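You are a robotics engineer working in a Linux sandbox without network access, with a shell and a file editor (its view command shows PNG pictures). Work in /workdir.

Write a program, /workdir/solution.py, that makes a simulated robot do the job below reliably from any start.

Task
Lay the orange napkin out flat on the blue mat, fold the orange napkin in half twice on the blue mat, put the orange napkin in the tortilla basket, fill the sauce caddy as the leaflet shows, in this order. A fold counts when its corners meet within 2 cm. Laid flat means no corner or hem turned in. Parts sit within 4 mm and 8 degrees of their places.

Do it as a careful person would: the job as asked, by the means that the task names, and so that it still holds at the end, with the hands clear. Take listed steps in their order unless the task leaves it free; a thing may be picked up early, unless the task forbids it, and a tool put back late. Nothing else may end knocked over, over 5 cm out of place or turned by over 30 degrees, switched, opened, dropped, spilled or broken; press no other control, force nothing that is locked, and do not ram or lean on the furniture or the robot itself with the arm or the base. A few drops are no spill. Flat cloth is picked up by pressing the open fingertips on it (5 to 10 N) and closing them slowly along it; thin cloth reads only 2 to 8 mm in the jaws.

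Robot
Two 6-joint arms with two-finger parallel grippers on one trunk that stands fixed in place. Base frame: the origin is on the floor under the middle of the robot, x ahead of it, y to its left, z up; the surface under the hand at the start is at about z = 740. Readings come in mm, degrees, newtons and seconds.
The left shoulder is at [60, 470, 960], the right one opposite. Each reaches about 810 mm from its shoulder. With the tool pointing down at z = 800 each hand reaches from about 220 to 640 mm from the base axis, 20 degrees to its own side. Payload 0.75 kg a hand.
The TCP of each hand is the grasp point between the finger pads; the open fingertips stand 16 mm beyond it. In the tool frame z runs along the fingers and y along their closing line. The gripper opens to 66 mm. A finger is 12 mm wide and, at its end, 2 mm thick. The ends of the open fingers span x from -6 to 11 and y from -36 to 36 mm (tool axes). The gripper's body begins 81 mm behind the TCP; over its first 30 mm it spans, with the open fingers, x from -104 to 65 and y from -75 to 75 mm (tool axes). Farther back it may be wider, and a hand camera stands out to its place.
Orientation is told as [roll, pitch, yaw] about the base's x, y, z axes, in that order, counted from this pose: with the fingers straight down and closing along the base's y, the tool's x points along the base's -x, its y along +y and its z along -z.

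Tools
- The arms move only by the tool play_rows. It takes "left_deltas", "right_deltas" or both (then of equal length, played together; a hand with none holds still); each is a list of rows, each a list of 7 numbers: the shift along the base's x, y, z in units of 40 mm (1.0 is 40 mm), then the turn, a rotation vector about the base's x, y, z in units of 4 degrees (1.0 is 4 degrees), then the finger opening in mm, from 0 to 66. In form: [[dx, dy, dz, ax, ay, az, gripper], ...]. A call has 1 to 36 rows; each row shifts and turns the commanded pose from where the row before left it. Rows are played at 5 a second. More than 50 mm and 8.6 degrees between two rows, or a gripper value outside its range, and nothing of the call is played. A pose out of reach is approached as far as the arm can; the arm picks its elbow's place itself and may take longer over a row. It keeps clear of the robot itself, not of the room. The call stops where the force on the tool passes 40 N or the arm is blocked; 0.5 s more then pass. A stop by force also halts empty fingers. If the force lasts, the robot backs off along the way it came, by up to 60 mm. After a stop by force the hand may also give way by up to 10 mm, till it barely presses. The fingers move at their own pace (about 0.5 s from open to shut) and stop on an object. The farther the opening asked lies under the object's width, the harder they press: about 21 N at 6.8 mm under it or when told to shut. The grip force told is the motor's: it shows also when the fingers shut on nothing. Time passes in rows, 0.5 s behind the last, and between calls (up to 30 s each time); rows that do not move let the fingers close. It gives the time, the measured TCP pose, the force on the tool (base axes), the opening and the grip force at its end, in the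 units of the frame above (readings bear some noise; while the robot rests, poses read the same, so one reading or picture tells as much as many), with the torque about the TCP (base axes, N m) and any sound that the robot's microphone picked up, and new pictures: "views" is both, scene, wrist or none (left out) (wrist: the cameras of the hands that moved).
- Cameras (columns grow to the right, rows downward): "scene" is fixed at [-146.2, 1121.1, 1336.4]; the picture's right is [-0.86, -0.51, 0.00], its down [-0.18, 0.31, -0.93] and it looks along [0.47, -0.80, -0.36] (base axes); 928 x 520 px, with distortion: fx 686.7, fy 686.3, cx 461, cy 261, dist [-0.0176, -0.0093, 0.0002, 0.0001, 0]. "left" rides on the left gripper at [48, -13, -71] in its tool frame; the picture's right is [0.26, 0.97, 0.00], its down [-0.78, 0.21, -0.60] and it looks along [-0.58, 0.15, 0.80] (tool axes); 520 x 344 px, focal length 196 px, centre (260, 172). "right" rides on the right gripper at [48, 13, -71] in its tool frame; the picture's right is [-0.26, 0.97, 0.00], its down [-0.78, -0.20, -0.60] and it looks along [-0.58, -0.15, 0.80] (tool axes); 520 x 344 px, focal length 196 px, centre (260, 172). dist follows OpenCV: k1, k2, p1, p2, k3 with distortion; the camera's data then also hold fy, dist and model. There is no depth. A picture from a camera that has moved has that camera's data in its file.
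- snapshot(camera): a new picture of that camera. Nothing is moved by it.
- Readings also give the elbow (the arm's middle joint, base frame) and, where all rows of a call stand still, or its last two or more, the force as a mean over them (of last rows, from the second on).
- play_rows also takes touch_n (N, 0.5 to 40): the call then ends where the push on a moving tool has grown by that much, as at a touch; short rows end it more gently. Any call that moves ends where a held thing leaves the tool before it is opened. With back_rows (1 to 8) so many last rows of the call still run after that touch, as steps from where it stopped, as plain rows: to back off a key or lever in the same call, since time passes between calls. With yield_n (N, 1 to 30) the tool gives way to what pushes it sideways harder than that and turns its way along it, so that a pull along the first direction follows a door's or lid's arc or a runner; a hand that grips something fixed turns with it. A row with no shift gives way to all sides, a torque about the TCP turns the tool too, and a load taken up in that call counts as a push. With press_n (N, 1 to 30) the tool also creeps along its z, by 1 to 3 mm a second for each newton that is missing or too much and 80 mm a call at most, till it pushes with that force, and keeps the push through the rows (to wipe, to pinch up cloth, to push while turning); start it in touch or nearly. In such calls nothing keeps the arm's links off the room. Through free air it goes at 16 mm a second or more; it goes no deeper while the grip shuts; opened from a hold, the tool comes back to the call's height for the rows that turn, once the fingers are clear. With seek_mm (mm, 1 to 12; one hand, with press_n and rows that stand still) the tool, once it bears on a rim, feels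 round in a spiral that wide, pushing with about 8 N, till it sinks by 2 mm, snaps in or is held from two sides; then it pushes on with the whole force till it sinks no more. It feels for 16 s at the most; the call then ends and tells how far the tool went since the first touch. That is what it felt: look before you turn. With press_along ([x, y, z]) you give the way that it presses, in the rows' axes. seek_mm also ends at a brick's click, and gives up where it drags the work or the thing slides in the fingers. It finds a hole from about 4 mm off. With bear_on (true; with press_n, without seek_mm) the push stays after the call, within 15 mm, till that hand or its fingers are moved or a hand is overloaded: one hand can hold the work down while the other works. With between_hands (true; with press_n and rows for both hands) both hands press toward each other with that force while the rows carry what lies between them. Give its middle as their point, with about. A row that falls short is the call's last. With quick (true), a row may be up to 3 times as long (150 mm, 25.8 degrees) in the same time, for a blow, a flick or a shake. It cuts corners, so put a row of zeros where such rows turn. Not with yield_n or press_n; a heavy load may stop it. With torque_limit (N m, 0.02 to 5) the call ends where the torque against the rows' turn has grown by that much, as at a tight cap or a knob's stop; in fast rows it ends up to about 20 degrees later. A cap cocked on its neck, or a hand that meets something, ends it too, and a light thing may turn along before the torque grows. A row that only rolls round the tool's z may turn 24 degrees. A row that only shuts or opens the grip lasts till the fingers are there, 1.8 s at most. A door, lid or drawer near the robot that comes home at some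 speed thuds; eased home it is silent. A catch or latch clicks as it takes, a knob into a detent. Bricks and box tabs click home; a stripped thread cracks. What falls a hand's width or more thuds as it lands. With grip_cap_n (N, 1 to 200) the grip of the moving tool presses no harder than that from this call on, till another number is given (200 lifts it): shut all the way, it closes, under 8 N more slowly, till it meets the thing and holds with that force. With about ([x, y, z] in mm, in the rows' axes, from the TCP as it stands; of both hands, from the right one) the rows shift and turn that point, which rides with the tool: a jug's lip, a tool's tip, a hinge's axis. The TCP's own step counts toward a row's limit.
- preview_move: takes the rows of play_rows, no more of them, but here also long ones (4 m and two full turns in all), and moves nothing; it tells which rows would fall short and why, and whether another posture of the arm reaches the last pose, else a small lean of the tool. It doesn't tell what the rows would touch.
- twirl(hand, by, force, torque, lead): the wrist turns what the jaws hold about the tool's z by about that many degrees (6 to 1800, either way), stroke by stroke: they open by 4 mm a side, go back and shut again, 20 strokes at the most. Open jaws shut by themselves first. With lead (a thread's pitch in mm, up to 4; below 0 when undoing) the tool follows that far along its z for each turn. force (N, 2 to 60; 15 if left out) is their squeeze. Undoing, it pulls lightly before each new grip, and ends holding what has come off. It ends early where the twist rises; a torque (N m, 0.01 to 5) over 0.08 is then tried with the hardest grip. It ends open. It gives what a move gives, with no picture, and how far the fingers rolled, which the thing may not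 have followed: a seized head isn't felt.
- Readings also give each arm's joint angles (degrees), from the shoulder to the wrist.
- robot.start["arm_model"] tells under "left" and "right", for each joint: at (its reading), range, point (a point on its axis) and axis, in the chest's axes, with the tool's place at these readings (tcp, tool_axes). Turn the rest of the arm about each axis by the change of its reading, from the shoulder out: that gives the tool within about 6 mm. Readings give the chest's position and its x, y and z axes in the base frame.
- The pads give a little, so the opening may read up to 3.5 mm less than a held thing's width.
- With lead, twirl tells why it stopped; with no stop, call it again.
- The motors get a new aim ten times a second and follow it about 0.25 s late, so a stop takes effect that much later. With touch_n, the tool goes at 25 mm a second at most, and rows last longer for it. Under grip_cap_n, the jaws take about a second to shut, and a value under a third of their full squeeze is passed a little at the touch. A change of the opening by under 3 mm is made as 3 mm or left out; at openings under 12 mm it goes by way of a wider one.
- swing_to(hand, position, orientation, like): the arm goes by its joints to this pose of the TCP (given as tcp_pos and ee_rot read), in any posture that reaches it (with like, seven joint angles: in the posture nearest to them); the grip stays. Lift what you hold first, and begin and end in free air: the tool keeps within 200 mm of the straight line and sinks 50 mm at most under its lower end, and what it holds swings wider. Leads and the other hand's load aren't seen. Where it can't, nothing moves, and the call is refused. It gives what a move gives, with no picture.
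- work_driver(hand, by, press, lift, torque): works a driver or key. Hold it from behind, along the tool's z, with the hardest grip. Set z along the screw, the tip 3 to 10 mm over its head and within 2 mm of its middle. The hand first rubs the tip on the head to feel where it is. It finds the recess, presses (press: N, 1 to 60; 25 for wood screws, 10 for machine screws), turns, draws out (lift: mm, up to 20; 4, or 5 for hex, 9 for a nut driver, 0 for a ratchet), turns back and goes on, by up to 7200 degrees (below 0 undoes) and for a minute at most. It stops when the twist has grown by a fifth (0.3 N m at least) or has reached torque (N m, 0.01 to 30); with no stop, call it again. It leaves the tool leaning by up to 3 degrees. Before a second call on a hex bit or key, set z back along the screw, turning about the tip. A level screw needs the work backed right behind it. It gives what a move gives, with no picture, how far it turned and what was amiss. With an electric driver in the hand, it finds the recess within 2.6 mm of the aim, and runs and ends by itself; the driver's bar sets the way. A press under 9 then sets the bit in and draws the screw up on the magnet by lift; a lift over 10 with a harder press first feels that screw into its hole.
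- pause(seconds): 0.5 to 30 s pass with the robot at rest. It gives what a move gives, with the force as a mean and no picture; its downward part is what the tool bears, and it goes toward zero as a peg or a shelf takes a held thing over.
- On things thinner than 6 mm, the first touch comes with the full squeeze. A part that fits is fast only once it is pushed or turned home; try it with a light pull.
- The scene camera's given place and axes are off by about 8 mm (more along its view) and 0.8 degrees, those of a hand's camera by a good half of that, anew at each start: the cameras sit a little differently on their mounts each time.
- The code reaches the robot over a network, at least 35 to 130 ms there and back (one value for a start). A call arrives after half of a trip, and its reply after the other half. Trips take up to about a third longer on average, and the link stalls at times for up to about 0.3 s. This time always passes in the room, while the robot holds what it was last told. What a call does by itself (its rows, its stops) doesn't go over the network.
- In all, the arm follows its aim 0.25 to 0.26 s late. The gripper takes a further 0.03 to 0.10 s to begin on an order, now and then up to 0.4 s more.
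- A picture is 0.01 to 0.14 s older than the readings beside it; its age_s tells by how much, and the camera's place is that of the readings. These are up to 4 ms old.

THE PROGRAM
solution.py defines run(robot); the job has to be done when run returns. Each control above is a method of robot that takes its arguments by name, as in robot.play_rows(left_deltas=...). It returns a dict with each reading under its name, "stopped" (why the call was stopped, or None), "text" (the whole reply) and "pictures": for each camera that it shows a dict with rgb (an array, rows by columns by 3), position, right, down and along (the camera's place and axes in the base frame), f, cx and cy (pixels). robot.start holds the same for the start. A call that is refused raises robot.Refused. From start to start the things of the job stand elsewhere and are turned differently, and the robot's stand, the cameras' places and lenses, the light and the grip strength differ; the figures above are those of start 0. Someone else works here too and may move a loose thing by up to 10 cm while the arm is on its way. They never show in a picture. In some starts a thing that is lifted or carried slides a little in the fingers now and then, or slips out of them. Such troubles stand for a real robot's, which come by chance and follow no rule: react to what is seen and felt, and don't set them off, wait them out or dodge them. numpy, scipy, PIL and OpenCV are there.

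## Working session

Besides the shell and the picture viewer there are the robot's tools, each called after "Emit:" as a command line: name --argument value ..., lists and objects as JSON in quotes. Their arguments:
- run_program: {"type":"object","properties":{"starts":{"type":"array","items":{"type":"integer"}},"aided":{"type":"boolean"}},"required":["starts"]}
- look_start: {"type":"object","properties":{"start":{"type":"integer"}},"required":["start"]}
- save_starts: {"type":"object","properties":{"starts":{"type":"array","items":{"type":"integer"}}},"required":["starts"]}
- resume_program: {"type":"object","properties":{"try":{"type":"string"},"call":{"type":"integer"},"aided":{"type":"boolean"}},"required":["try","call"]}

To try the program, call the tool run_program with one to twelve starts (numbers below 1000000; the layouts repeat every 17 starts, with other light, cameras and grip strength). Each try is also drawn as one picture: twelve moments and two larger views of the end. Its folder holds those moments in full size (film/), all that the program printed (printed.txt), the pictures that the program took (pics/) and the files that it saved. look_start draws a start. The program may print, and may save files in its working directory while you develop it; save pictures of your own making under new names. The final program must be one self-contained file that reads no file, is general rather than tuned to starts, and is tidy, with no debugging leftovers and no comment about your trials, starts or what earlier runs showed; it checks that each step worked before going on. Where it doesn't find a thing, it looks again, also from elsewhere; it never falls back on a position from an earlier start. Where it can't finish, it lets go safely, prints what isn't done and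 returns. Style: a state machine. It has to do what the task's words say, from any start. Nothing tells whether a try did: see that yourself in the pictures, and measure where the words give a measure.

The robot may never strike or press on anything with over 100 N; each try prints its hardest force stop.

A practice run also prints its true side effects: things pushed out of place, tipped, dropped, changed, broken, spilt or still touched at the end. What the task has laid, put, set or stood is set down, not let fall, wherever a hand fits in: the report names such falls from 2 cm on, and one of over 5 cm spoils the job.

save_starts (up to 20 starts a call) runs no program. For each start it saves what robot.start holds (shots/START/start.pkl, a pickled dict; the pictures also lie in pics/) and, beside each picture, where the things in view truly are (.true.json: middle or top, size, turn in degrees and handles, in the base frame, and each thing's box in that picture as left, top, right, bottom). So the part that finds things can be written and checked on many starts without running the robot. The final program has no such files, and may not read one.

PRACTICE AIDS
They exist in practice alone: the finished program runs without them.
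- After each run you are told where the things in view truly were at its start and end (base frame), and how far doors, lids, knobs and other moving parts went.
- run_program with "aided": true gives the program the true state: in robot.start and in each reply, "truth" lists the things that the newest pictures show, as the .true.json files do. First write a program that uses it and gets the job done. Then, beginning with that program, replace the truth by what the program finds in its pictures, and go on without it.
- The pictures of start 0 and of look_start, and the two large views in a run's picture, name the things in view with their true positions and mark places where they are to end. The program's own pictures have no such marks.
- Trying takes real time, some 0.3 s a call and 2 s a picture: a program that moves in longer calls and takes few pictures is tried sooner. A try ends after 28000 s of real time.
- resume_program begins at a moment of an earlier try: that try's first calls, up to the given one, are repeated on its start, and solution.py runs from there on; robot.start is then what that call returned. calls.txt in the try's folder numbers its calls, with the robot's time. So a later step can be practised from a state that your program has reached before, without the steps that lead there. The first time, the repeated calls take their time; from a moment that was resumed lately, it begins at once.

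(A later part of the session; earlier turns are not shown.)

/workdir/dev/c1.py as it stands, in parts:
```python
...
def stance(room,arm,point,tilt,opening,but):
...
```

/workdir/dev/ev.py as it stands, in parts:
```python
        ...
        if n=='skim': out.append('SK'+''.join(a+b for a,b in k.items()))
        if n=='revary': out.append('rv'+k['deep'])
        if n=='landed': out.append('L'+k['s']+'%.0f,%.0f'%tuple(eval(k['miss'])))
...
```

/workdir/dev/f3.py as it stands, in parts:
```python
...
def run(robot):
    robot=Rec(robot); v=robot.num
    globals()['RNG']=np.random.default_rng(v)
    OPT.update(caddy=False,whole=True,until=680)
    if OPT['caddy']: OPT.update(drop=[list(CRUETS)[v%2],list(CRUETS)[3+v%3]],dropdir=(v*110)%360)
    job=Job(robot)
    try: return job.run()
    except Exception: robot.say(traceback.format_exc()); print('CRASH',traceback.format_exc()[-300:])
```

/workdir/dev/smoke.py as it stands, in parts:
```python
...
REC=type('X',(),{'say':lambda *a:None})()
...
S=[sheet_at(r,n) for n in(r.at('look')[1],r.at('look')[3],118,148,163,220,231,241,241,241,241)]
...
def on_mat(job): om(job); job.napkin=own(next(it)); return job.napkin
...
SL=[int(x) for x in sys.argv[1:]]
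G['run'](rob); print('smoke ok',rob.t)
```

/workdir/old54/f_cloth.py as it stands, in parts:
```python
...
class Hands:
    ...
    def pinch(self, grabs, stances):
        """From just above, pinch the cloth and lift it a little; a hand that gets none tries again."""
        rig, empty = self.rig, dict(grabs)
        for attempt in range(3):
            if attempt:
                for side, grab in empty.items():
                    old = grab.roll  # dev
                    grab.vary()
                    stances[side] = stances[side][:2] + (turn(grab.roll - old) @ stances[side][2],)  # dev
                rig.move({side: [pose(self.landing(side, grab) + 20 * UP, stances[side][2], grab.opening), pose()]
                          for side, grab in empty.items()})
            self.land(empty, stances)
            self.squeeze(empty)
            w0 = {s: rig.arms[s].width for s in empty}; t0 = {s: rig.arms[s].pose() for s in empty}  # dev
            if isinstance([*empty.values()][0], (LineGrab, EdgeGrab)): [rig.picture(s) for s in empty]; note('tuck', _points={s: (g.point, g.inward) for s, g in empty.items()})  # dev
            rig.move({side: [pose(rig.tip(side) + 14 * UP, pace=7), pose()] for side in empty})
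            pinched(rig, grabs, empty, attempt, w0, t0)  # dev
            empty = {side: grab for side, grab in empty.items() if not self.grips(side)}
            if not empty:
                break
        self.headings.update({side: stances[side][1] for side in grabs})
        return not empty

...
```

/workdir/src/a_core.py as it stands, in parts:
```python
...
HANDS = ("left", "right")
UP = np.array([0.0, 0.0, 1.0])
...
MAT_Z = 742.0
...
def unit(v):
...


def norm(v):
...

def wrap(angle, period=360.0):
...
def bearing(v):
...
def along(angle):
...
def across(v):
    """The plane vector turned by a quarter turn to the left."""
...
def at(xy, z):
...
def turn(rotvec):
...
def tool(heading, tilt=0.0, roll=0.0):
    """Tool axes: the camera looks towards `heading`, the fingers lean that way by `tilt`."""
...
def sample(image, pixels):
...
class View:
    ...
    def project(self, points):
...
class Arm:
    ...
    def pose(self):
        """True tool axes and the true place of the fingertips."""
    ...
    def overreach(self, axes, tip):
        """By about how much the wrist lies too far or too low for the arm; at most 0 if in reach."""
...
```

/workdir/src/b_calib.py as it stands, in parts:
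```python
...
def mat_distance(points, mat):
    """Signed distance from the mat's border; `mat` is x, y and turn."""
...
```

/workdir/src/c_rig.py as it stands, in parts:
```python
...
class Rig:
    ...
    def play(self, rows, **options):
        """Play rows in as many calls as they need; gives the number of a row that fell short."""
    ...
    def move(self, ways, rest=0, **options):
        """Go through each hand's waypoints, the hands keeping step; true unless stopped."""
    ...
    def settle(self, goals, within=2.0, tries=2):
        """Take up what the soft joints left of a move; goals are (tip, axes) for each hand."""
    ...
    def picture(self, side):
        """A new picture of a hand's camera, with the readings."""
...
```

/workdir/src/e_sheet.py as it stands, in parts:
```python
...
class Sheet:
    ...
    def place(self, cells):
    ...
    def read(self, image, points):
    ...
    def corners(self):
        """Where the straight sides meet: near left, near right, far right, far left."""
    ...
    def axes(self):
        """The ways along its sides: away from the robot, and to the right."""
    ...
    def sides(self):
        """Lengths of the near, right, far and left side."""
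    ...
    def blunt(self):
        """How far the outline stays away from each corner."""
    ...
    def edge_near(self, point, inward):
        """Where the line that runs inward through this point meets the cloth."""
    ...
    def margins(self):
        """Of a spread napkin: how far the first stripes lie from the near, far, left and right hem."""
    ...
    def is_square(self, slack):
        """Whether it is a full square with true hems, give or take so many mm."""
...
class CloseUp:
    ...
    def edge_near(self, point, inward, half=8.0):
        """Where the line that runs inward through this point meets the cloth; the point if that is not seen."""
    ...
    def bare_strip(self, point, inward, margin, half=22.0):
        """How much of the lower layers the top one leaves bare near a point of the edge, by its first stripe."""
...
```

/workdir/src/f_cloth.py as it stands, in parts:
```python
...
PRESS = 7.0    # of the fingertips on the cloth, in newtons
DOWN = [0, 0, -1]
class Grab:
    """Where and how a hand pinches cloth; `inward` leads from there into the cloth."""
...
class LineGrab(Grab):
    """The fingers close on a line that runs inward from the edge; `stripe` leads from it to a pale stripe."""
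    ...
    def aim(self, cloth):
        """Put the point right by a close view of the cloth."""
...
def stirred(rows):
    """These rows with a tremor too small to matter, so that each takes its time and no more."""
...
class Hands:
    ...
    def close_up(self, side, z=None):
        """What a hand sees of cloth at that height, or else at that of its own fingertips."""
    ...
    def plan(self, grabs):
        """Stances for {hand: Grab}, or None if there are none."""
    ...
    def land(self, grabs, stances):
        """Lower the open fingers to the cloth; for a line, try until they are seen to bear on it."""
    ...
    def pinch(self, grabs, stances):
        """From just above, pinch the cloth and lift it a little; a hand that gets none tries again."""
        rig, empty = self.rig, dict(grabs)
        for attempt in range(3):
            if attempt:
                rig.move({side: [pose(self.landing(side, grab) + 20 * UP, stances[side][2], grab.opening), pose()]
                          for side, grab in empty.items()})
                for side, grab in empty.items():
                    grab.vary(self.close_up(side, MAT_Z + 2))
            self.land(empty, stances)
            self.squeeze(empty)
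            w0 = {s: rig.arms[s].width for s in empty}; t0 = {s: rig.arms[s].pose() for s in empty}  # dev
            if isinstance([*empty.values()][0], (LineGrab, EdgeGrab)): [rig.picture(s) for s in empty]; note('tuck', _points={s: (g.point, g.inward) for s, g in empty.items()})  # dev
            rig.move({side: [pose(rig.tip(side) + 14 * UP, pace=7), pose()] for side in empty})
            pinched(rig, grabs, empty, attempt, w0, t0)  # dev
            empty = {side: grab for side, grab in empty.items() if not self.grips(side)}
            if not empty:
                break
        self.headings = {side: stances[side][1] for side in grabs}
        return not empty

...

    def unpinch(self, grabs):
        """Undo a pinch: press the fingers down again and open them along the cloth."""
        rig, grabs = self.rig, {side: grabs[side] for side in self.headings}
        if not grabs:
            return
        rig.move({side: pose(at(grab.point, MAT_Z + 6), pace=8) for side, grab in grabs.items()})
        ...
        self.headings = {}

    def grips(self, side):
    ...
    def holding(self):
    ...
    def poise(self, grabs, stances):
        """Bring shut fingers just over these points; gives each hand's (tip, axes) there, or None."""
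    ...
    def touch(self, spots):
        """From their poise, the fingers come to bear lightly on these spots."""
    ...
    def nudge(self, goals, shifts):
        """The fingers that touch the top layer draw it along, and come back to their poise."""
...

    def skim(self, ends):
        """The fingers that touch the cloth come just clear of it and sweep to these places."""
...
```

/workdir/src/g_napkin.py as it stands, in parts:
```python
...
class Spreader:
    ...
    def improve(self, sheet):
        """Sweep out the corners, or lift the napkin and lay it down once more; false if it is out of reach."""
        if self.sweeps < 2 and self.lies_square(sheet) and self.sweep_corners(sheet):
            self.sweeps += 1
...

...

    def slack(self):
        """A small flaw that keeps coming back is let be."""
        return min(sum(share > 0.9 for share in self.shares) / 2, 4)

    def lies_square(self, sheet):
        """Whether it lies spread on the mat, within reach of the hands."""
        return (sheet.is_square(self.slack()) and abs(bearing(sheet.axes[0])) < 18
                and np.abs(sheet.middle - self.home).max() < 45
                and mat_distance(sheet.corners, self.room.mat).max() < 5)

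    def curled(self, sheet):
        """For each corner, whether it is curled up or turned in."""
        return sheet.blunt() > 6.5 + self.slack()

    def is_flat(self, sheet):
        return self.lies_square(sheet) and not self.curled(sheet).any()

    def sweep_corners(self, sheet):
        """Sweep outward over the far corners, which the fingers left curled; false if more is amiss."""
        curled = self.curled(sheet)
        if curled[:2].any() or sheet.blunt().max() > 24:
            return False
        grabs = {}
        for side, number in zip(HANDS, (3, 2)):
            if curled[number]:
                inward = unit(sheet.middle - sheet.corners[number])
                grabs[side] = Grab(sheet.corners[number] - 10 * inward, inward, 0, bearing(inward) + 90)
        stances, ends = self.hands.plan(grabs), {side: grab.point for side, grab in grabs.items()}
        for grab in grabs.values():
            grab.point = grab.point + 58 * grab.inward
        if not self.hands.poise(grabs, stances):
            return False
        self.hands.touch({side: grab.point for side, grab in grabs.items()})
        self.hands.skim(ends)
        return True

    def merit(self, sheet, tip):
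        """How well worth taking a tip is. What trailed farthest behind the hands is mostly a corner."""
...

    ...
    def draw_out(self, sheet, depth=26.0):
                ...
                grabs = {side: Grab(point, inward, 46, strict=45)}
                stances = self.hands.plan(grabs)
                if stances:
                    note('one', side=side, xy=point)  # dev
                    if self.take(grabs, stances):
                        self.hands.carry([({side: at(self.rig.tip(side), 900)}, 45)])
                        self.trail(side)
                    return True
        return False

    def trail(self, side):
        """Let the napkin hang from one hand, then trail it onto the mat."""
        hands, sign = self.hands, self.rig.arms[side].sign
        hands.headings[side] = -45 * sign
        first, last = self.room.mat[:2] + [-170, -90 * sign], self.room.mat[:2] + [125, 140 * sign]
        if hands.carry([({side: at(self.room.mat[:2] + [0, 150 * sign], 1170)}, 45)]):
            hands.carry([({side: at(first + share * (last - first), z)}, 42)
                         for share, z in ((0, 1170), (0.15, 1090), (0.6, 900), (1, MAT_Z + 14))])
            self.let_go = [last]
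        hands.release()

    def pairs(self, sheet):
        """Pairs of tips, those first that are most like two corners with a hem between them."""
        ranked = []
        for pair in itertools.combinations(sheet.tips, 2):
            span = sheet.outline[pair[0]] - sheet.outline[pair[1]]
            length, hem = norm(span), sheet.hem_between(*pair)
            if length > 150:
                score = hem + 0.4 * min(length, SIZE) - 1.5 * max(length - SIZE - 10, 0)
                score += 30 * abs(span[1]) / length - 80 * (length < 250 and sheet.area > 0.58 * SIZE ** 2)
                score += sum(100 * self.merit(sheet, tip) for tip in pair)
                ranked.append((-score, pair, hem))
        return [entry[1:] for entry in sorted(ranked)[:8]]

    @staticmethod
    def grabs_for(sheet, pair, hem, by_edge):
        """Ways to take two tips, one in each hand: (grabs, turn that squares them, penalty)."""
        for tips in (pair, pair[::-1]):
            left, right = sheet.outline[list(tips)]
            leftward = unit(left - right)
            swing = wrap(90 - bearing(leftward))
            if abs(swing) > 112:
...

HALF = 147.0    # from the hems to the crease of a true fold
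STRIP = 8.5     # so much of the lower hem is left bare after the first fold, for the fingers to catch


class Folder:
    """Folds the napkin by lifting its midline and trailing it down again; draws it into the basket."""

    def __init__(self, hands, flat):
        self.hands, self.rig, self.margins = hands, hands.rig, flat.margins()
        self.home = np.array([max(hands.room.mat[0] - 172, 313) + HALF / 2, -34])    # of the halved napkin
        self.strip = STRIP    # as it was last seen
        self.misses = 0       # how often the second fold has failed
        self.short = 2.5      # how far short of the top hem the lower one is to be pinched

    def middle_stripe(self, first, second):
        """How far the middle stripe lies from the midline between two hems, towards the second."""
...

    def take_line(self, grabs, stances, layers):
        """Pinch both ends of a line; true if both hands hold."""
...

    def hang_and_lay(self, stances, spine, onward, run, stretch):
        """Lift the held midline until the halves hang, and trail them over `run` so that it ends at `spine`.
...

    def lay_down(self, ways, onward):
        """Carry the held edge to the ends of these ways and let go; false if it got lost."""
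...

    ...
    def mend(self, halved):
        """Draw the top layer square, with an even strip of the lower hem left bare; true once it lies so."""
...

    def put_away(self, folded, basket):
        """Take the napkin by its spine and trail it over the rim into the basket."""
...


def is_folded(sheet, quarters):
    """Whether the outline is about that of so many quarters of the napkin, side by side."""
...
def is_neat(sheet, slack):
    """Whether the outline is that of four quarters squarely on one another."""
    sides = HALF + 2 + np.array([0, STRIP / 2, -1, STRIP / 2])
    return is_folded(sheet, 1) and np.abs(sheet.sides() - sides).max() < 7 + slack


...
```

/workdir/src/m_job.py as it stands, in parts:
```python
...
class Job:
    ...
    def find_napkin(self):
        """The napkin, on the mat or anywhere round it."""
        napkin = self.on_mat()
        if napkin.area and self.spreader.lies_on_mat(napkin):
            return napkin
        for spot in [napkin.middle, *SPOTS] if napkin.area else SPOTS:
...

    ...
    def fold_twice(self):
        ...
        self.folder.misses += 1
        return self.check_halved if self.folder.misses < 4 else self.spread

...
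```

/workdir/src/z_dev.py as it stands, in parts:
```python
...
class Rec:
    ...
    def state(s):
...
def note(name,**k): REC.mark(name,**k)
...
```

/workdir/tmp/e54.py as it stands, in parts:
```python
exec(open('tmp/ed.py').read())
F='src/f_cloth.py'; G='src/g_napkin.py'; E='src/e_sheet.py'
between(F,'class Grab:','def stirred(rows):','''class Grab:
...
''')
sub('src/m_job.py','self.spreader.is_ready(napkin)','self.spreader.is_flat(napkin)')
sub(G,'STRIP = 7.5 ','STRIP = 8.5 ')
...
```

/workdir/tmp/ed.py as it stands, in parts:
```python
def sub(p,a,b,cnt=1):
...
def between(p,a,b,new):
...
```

View /workdir/tmp/a.png

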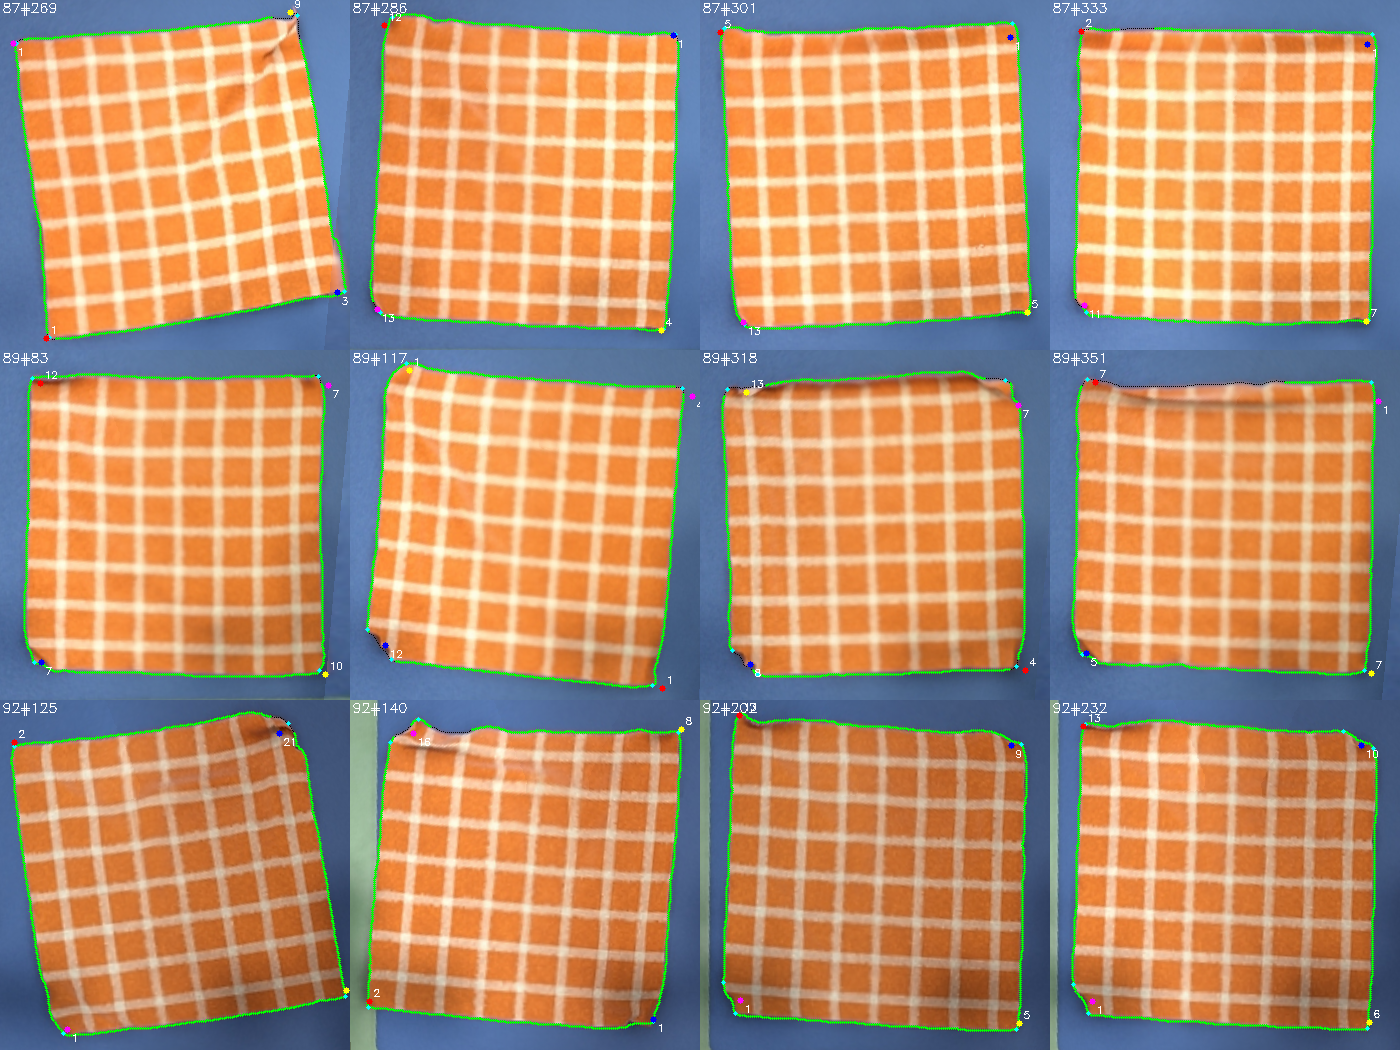

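```bash
cd /workdir; cat > tmp/e57.py <<'EOF'
exec(open('tmp/ed.py').read())
F='src/f_cloth.py'; G='src/g_napkin.py'; E='src/e_sheet.py'; M='src/m_job.py'
s=open(F).read(); i=s.index('    def skim(self')
open(F,'w').write(s[:i]+'''    def iron(self, ends):
        """The fingers that touch the cloth come just clear of it, sweep to these places and press there."""
        rig = self.rig
        heights = {side: rig.tip(side)[2] + 2 for side in ends}
        rig.move({side: pose(at(rig.tip(side), heights[side]), pace=4) for side in ends})
        rig.move({side: pose(at(end, heights[side]), pace=8) for side, end in ends.items()})
        note('skim', **{s[0]: rig.tip(s) - at(ends[s], heights[s]) for s in ends})  # dev
        rig.play(dict.fromkeys(ends, stirred(np.zeros((5, 7)))), press_n=4, press_along=DOWN)
''')
sub(F,'self.headings = {side: stances[side][1] for side in grabs}','self.headings.update({side: stances[side][1] for side in grabs})')
sub(F,'''    def unpinch(self, grabs):''','''    def gather(self, side, grab, stance, rest):
        """Push the cloth up into a ridge, `rest` wide at its foot, and leave it standing; gives its place."""
        rig = self.rig
        self.land({side: grab}, {side: stance})
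        openings = np.r_[[grab.opening] * 3, np.linspace(grab.opening, rest, 5), rest, rest]
        rig.play({side: stirred([[0] * 6 + [opening] for opening in openings])}, press_n=PRESS, press_along=DOWN)
        foot = rig.tip(side)
        rig.move({side: pose(foot + 25 * UP, pace=9)})
        rig.picture(side); note('ridge', w=rig.arms[side].width, off=foot[:2] - grab.point)  # dev
        return foot

    def take_ridge(self, side, foot, stance):
        """From just above, take a standing ridge by its faces; true if the hand holds it."""
        rig, tip = self.rig, foot + 1.5 * UP
        rig.move({side: pose(tip, stance[2], pace=6)})
        rig.settle({side: (tip, stance[2])}, within=1.5)
        rig.move({side: [pose(grip=opening) for opening in (19, 14, 8, 0, 0, 0, 0)]})
        rig.picture(side); note('took', w=rig.arms[side].width, off=rig.tip(side) - tip)  # dev
        self.headings[side] = stance[1]
        return self.grips(side)

    def unpinch(self, grabs):''')
sub(G,'if self.sweeps < 2 and self.lies_square(sheet) and self.sweep_corners(sheet):','if self.sweeps < 2 and self.iron_corners(sheet):')
between(G,'    def slack(self):','    def merit(self','''    def slack(self):
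        """A small flaw that keeps coming back is let be."""
        return min(sum(share > 0.9 for share in self.shares) / 2, 5)

    def curled(self, sheet):
        """For each corner, whether it is curled up or turned in."""
        return sheet.blunt() > 6.5 + self.slack()

    def is_flat(self, sheet):
        """Whether it lies flat on the mat, within reach of the hands."""
        return (sheet.is_square(self.slack()) and not self.curled(sheet).any()
                and abs(bearing(sheet.axes[0])) < 18 and np.abs(sheet.middle - self.home).max() < 45
                and mat_distance(sheet.corners, self.room.mat).max() < 5)

    def iron_corners(self, sheet):
        """Each hand sweeps outward over the bluntest corner on its side; false if that would not help."""
        if not (sheet.is_square(self.slack() + 3 * (self.sweeps == 0)) and sheet.blunt().max() < 24):
            return False
        grabs = {}
        for side, numbers in zip(HANDS, ([0, 3], [1, 2])):
            number = numbers[sheet.blunt()[numbers].argmax()]
            if self.curled(sheet)[number]:
                inward = unit(sheet.middle - sheet.corners[number])
                grabs[side] = Grab(sheet.corners[number] + 3 * inward, inward, 0, bearing(inward) + 90, 70)
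        stances, ends = grabs and self.hands.plan(grabs), {side: grab.point for side, grab in grabs.items()}
        for grab in grabs.values():
            grab.point = grab.point + 45 * grab.inward
        if not self.hands.poise(grabs, stances):
            return False
        self.hands.touch({side: grab.point for side, grab in grabs.items()})
        self.hands.iron(ends)
        return True

''')
between(G,'HALF = 147.0','    def middle_stripe','''HALF = 147.0    # from the hems to the crease of a true fold
STRIP = 15.0    # so much of the lower hem is laid bare for the fingers to push it up
ASKEW = 57.0    # the bearing along which the second fold is laid down: there both arms reach farthest


class Folder:
    """Folds the napkin by lifting its midline and trailing it down again; draws it into the basket."""

    def __init__(self, hands, flat):
        self.hands, self.rig, self.margins = hands, hands.rig, flat.margins()
        x = max(hands.room.mat[0] - 25, 460)
        self.spines = np.array([[x, -34], [x, 8]])    # where the middles of the two creases are laid
        self.misses = 0                               # how often the second fold has failed

''')
between(G,'    def take_line(self','    def lay_down(self','''    def hang_and_lay(self, stances, spine, onward, stretch):
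        """Lift the held midline until the halves hang, and trail them onward so that it ends at `spine`.

        The hems touch down sliding, so that no corner turns under.
        """
        tips, line = self.hands.tips(), across(onward)
        half = (norm(tips["left"] - tips["right"]) + stretch) / 2
        swing = turn([0, 0, wrap(bearing(line) - bearing(tips["left"] - tips["right"]))])
        path = (218, 168, 22), (218, 149, 12), (140, 120, 16), (68, 62, 22), (12, 18, 14)
        ways = {side: [pose(at(tip, MAT_Z + 168), pace=22)] + [
            pose(at(spine - back * onward + self.rig.arms[side].sign * half * line, MAT_Z + height),
                 swing @ stances[side][2], pace=pace) for back, height, pace in path]
            for side, tip in tips.items()}
        return self.lay_down(ways, onward)

''')
between(G,'        stances = self.hands.plan(grabs)\n        if not self.take_line(grabs, stances, 1):','    def put_away(self','''        stances = self.hands.plan(grabs)
        if not (stances and self.hover(grabs, stances) and self.hands.pinch(grabs, stances)):
            self.hands.unpinch(grabs)
            return False
        return self.hang_and_lay(stances, self.spines[0], along(0), 3)

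    def fold_twice(self, halved):
        """The right half ends on top of the left.

        A pinch takes the top layer alone. So the bare lower hem is first pushed up into a ridge,
        the top layer is drawn back over it, and the left hand takes the two by their faces.
        """
        hands, (away, rightward) = self.hands, halved.axes
        middle, heading = halved.edge_near(halved.corners[:2].mean(0), away), bearing(away)
        stripe = self.middle_stripe("left", "right") * rightward
        hem = LineGrab(middle, away, 10, RNG.choice([34, 38]), stripe)
        crease = LineGrab(halved.edge_near(middle + HALF * away, -away), -away, 8, 38, stripe)
        tilt = min(range(0, 20, 2), key=lambda tilt: max(
            self.rig.arms["right"].overreach(tool(heading, tilt), at(crease.point, MAT_Z)), 0))
        stances = {"left": (0, heading, tool(heading, 27 + tilt)), "right": (0, heading, tool(heading, tilt))}
        if not (self.slide_top(halved, STRIP) and self.hover({"left": hem}, stances)):
            return False
        note('op', op=hem.opening)  # dev
        foot = hands.gather("left", hem, stances["left"], hem.opening - 15)
        grabs = {"left": Grab(foot[:2], away, 24), "right": crease}
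        if not (self.slide_top(halved, 1) and self.hover(grabs, stances)
                and hands.take_ridge("left", foot, stances["left"])
                and hands.pinch({"right": crease}, stances) and self.both_layers_rise(hem)):
            hands.unpinch(grabs)
            return False
        return self.hang_and_lay(stances, self.spines[1], along(ASKEW), -3)

    def hover(self, grabs, stances):
        """Bring the open fingers over their points and aim them anew from there; true if they got there."""
        if not self.hands.hover(grabs, stances):
            return False
        for side, grab in grabs.items():
            if isinstance(grab, LineGrab):
                grab.aim(self.hands.close_up(side, MAT_Z + 3))
        return True

    def both_layers_rise(self, grab):
        """Lift a little more and see whether the mat has come bare where the hem lay."""
        self.rig.move({side: pose(at(tip, MAT_Z + 34), pace=10) for side, tip in self.hands.tips().items()}, rest=1)
        view = self.rig.view("left")
        pixels = view.project([at(grab.point + (depth - grab.inset) * grab.inward + aside * across(grab.inward), MAT_Z + 1)
                               for depth in (3, 5, 7, 9) for aside in (-4, 0, 4)])
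        bare = np.mean(sample(view.rgb[..., 2], pixels) > sample(view.rgb[..., 0], pixels))
        note('mid2', bare=100 * bare, w=self.rig.arms['left'].width, inset=float(grab.inset), strip=0)  # dev
        return bare >= 0.5 and self.hands.holding()

    def slide_top(self, halved, strip):
        """Draw the top layer square, with so wide a strip of the lower hem left bare; true once it lies so."""
        hands, (away, rightward), corners = self.hands, halved.axes, halved.corners
        hems = {side: halved.edge_near(corners[:2].mean(0) + aside * rightward, away)
                for side, aside in zip(HANDS, (-92, 92))}
        grabs = {side: Grab(hem + 48 * away, away, 0, strict=20) for side, hem in hems.items()}
        goals = hands.poise(grabs, hands.plan(grabs))
        for attempt in range(5 if goals else 0):
            views = {side: hands.close_up(side, MAT_Z + 2.5) for side in HANDS}
            strips = np.array([views[side].bare_strip(hems[side], away, self.margins["near"]) for side in HANDS])
            flanks = np.array([max(views[side].bare_strip(corner + 45 * away, way * rightward, self.margins[side]), 0)
                               for side, corner, way in zip(HANDS, corners, (1, -1))])
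            note('strips', mm=np.r_[strips, flanks], _hems=hems, _away=away, P=REC.state())  # dev
            if flanks.sum() > 15 + 10 * (abs(strips[0] - strips[1]) > 10):
                return False    # a side is turned in
            shifts, aside = strip - strips, flanks[1] - flanks[0]
            if np.abs(shifts).max() < 3.6 + attempt / 3 and abs(aside) < 5 + attempt:
                return True
            # The top layer is pulled, never pushed, so that it does not ruffle.
            hands.touch({side: hems[side] + (96 if shift > 0 else 42) * away for side, shift in zip(HANDS, shifts)})
            hands.nudge(goals, {side: shift * away + (0.8 * aside - arm.sign) * rightward
                                for (side, arm), shift in zip(self.rig.arms.items(), shifts)})
        return False

''')
sub(G,'''    sides = HALF + 2 + np.array([0, STRIP / 2, -1, STRIP / 2])
    return is_folded(sheet, 1) and np.abs(sheet.sides() - sides).max() < 7 + slack
''','''    return is_folded(sheet, 1) and np.abs(sheet.sides() - HALF - 2).max() < 7 + slack
''')
sub(M,'''        napkin = self.on_mat()
        return self.fold_twice if is_folded(napkin, 2) and self.folder.mend(napkin) else self.spread
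''','''        return self.fold_twice if is_folded(self.on_mat(), 2) else self.spread
''')
sub(M,'self.folder.misses < 4','self.folder.misses < 2')
sub('dev/f3.py','caddy=False,whole=True,until=680','caddy=False,whole=False,until=470')
sub('dev/ev.py',"        if n=='revary'","        if n in('ridge','took'): out.append(n+k['w']+k['off'])\n        if n=='op': out.append('op'+k['op'])\n        if n=='revary'")
EOF
python3 tmp/e57.py && dev/build.sh dev/f3.py && python3 dev/smoke.py 2>&1 | tail -3; cat > tmp/sm3.py <<'EOF'
s=open('/workdir/dev/smoke.py').read().replace("G['run'](rob)","""F=g['Folder']; st=F.slide_top; F.slide_top=lambda *a:st(*a) or True; br=F.both_layers_rise; F.both_layers_rise=lambda *a:br(*a) or True
isf=g['is_folded']; g['is_folded']=lambda s,q: isf(s,q) or JOB().st!='spread'; JOB=lambda:g['JOB']; g['is_neat']=lambda *a,**k:True
g['Sheet'].is_square=lambda s,x:s.area>80000; N=[0]
def cu(s,sh):
    N[0]+=1; return np.array([N[0]<=3]*4,bool)
g['Spreader'].curled=cu
S[3:5]=S[2],S[2]; it=iter([S[2],S[2],S[2]]+S[5:]+[S[-1]]*99); g['redirect']=lambda j,n:n
print([round(x.area/900) for x in S])
G['run'](rob)""")
exec(s)
EOF
python3 tmp/sm3.py 2>&1 | tail -4; grep "^== \|gap" tmp/x_start0/dev.txt | cut -c1-40 | awk '{print $2,$3}' | uniq | tr '\n' ';' | cut -c1-1500
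```

```text
2753 solution.py
fold_twice 4 144.5 
Stopped: too many tries at 'spread'. Not done: lay the napkin out flat; fold the napkin in half twice; put the napkin in the basket; fill the sauce caddy.
smoke ok 175.90000000000003
[29, 14, 78, 78, 78, 48, 28, 25, 25, 25, 25]
Stopped: too many tries at 'spread'. Not done: lay the napkin out flat; fold the napkin in half twice; put the napkin in the basket; fill the sauce caddy.
smoke ok 143.00000000000003
state to=calibrate;cal mat=[436.1,-25.0,0.1];state to=look_around;stock caddy=[540.8,-369.0,35.9];basket at=[370.0,330.0,5.0];state to=spread;look st=spread;two a=[308.2,151.1];tuck ;pinch s=l;pinch s=r;taut span=270.0;state to=spread;look st=spread;two a=[308.2,151.1];tuck ;pinch s=l;pinch s=r;taut span=270.0;state to=spread;look st=spread;two a=[308.2,151.1];tuck ;pinch s=l;pinch s=r;taut span=270.0;state to=spread;look st=spread;two a=[277.2,137.0];pinch s=l;pinch s=r;taut span=262.0;state to=spread;look st=spread;one side=right;pinch s=r;state to=spread;
```

```bash
cd /workdir; wc -l src/*.py; cat tmp/sm3.py; cat dev/f3.py; cat dev/build.sh
```

```text
   328 src/a_core.py
   146 src/b_calib.py
   180 src/c_rig.py
   114 src/d_room.py
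   236 src/e_sheet.py
   323 src/f_cloth.py
   377 src/g_napkin.py
   336 src/h_things.py
   415 src/i_caddy.py
   186 src/m_job.py
    92 src/z_dev.py
  2733 total
s=open('/workdir/dev/smoke.py').read().replace("G['run'](rob)","""F=g['Folder']; st=F.slide_top; F.slide_top=lambda *a:st(*a) or True; br=F.both_layers_rise; F.both_layers_rise=lambda *a:br(*a) or True
isf=g['is_folded']; g['is_folded']=lambda s,q: isf(s,q) or JOB().st!='spread'; JOB=lambda:g['JOB']; g['is_neat']=lambda *a,**k:True
g['Sheet'].is_square=lambda s,x:s.area>80000; N=[0]
def cu(s,sh):
    N[0]+=1; return np.array([N[0]<=3]*4,bool)
g['Spreader'].curled=cu
S[3:5]=S[2],S[2]; it=iter([S[2],S[2],S[2]]+S[5:]+[S[-1]]*99); g['redirect']=lambda j,n:n
print([round(x.area/900) for x in S])
G['run'](rob)""")
exec(s)
def redirect(job,name):
    if REC.t>OPT['until'] and name not in('check_basket','check_folded','check_halved'): raise Trouble('time')
    if OPT['caddy']:
        if name=='spread': return 'take_stock'
        if name=='take_stock' and job.visits[name]>=8 or name=='check_caddy':
            print('caddy',REC.t,job.filler.waiting,job.filler.all_stand(SHIFTS)); OPT['caddy']=False; return 'spread'
        return name
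    if name=='take_stock':
        print('BASKET',job.visits['spread'],REC.t,REC.state().split(' ',1)[-1])
        if not OPT.get('whole'): raise Trouble('enough')
    if name in('fold_once','fold_twice','put_away'): print(name,job.visits['spread'],REC.t,REC.state().split(' ',1)[-1])
    return name
def run(robot):
    robot=Rec(robot); v=robot.num
    globals()['RNG']=np.random.default_rng(v)
    OPT.update(caddy=False,whole=False,until=470)
    if OPT['caddy']: OPT.update(drop=[list(CRUETS)[v%2],list(CRUETS)[3+v%3]],dropdir=(v*110)%360)
    job=Job(robot)
    try: return job.run()
    except Exception: robot.say(traceback.format_exc()); print('CRASH',traceback.format_exc()[-300:])
#!/bin/bash
# build.sh [experiment file] : dev build;  build.sh final : clean build
cd /workdir
if [ "$1" == final ]; then cat src/[a-y]_*.py | grep -v '# dev$' > solution.py; grep -n 'OPT\|note(' solution.py | grep -v 'def note\|\.note(' ; else cat src/[a-y]_*.py src/z_dev.py $1 > solution.py; fi
python3 -m py_compile solution.py && wc -l solution.py
```

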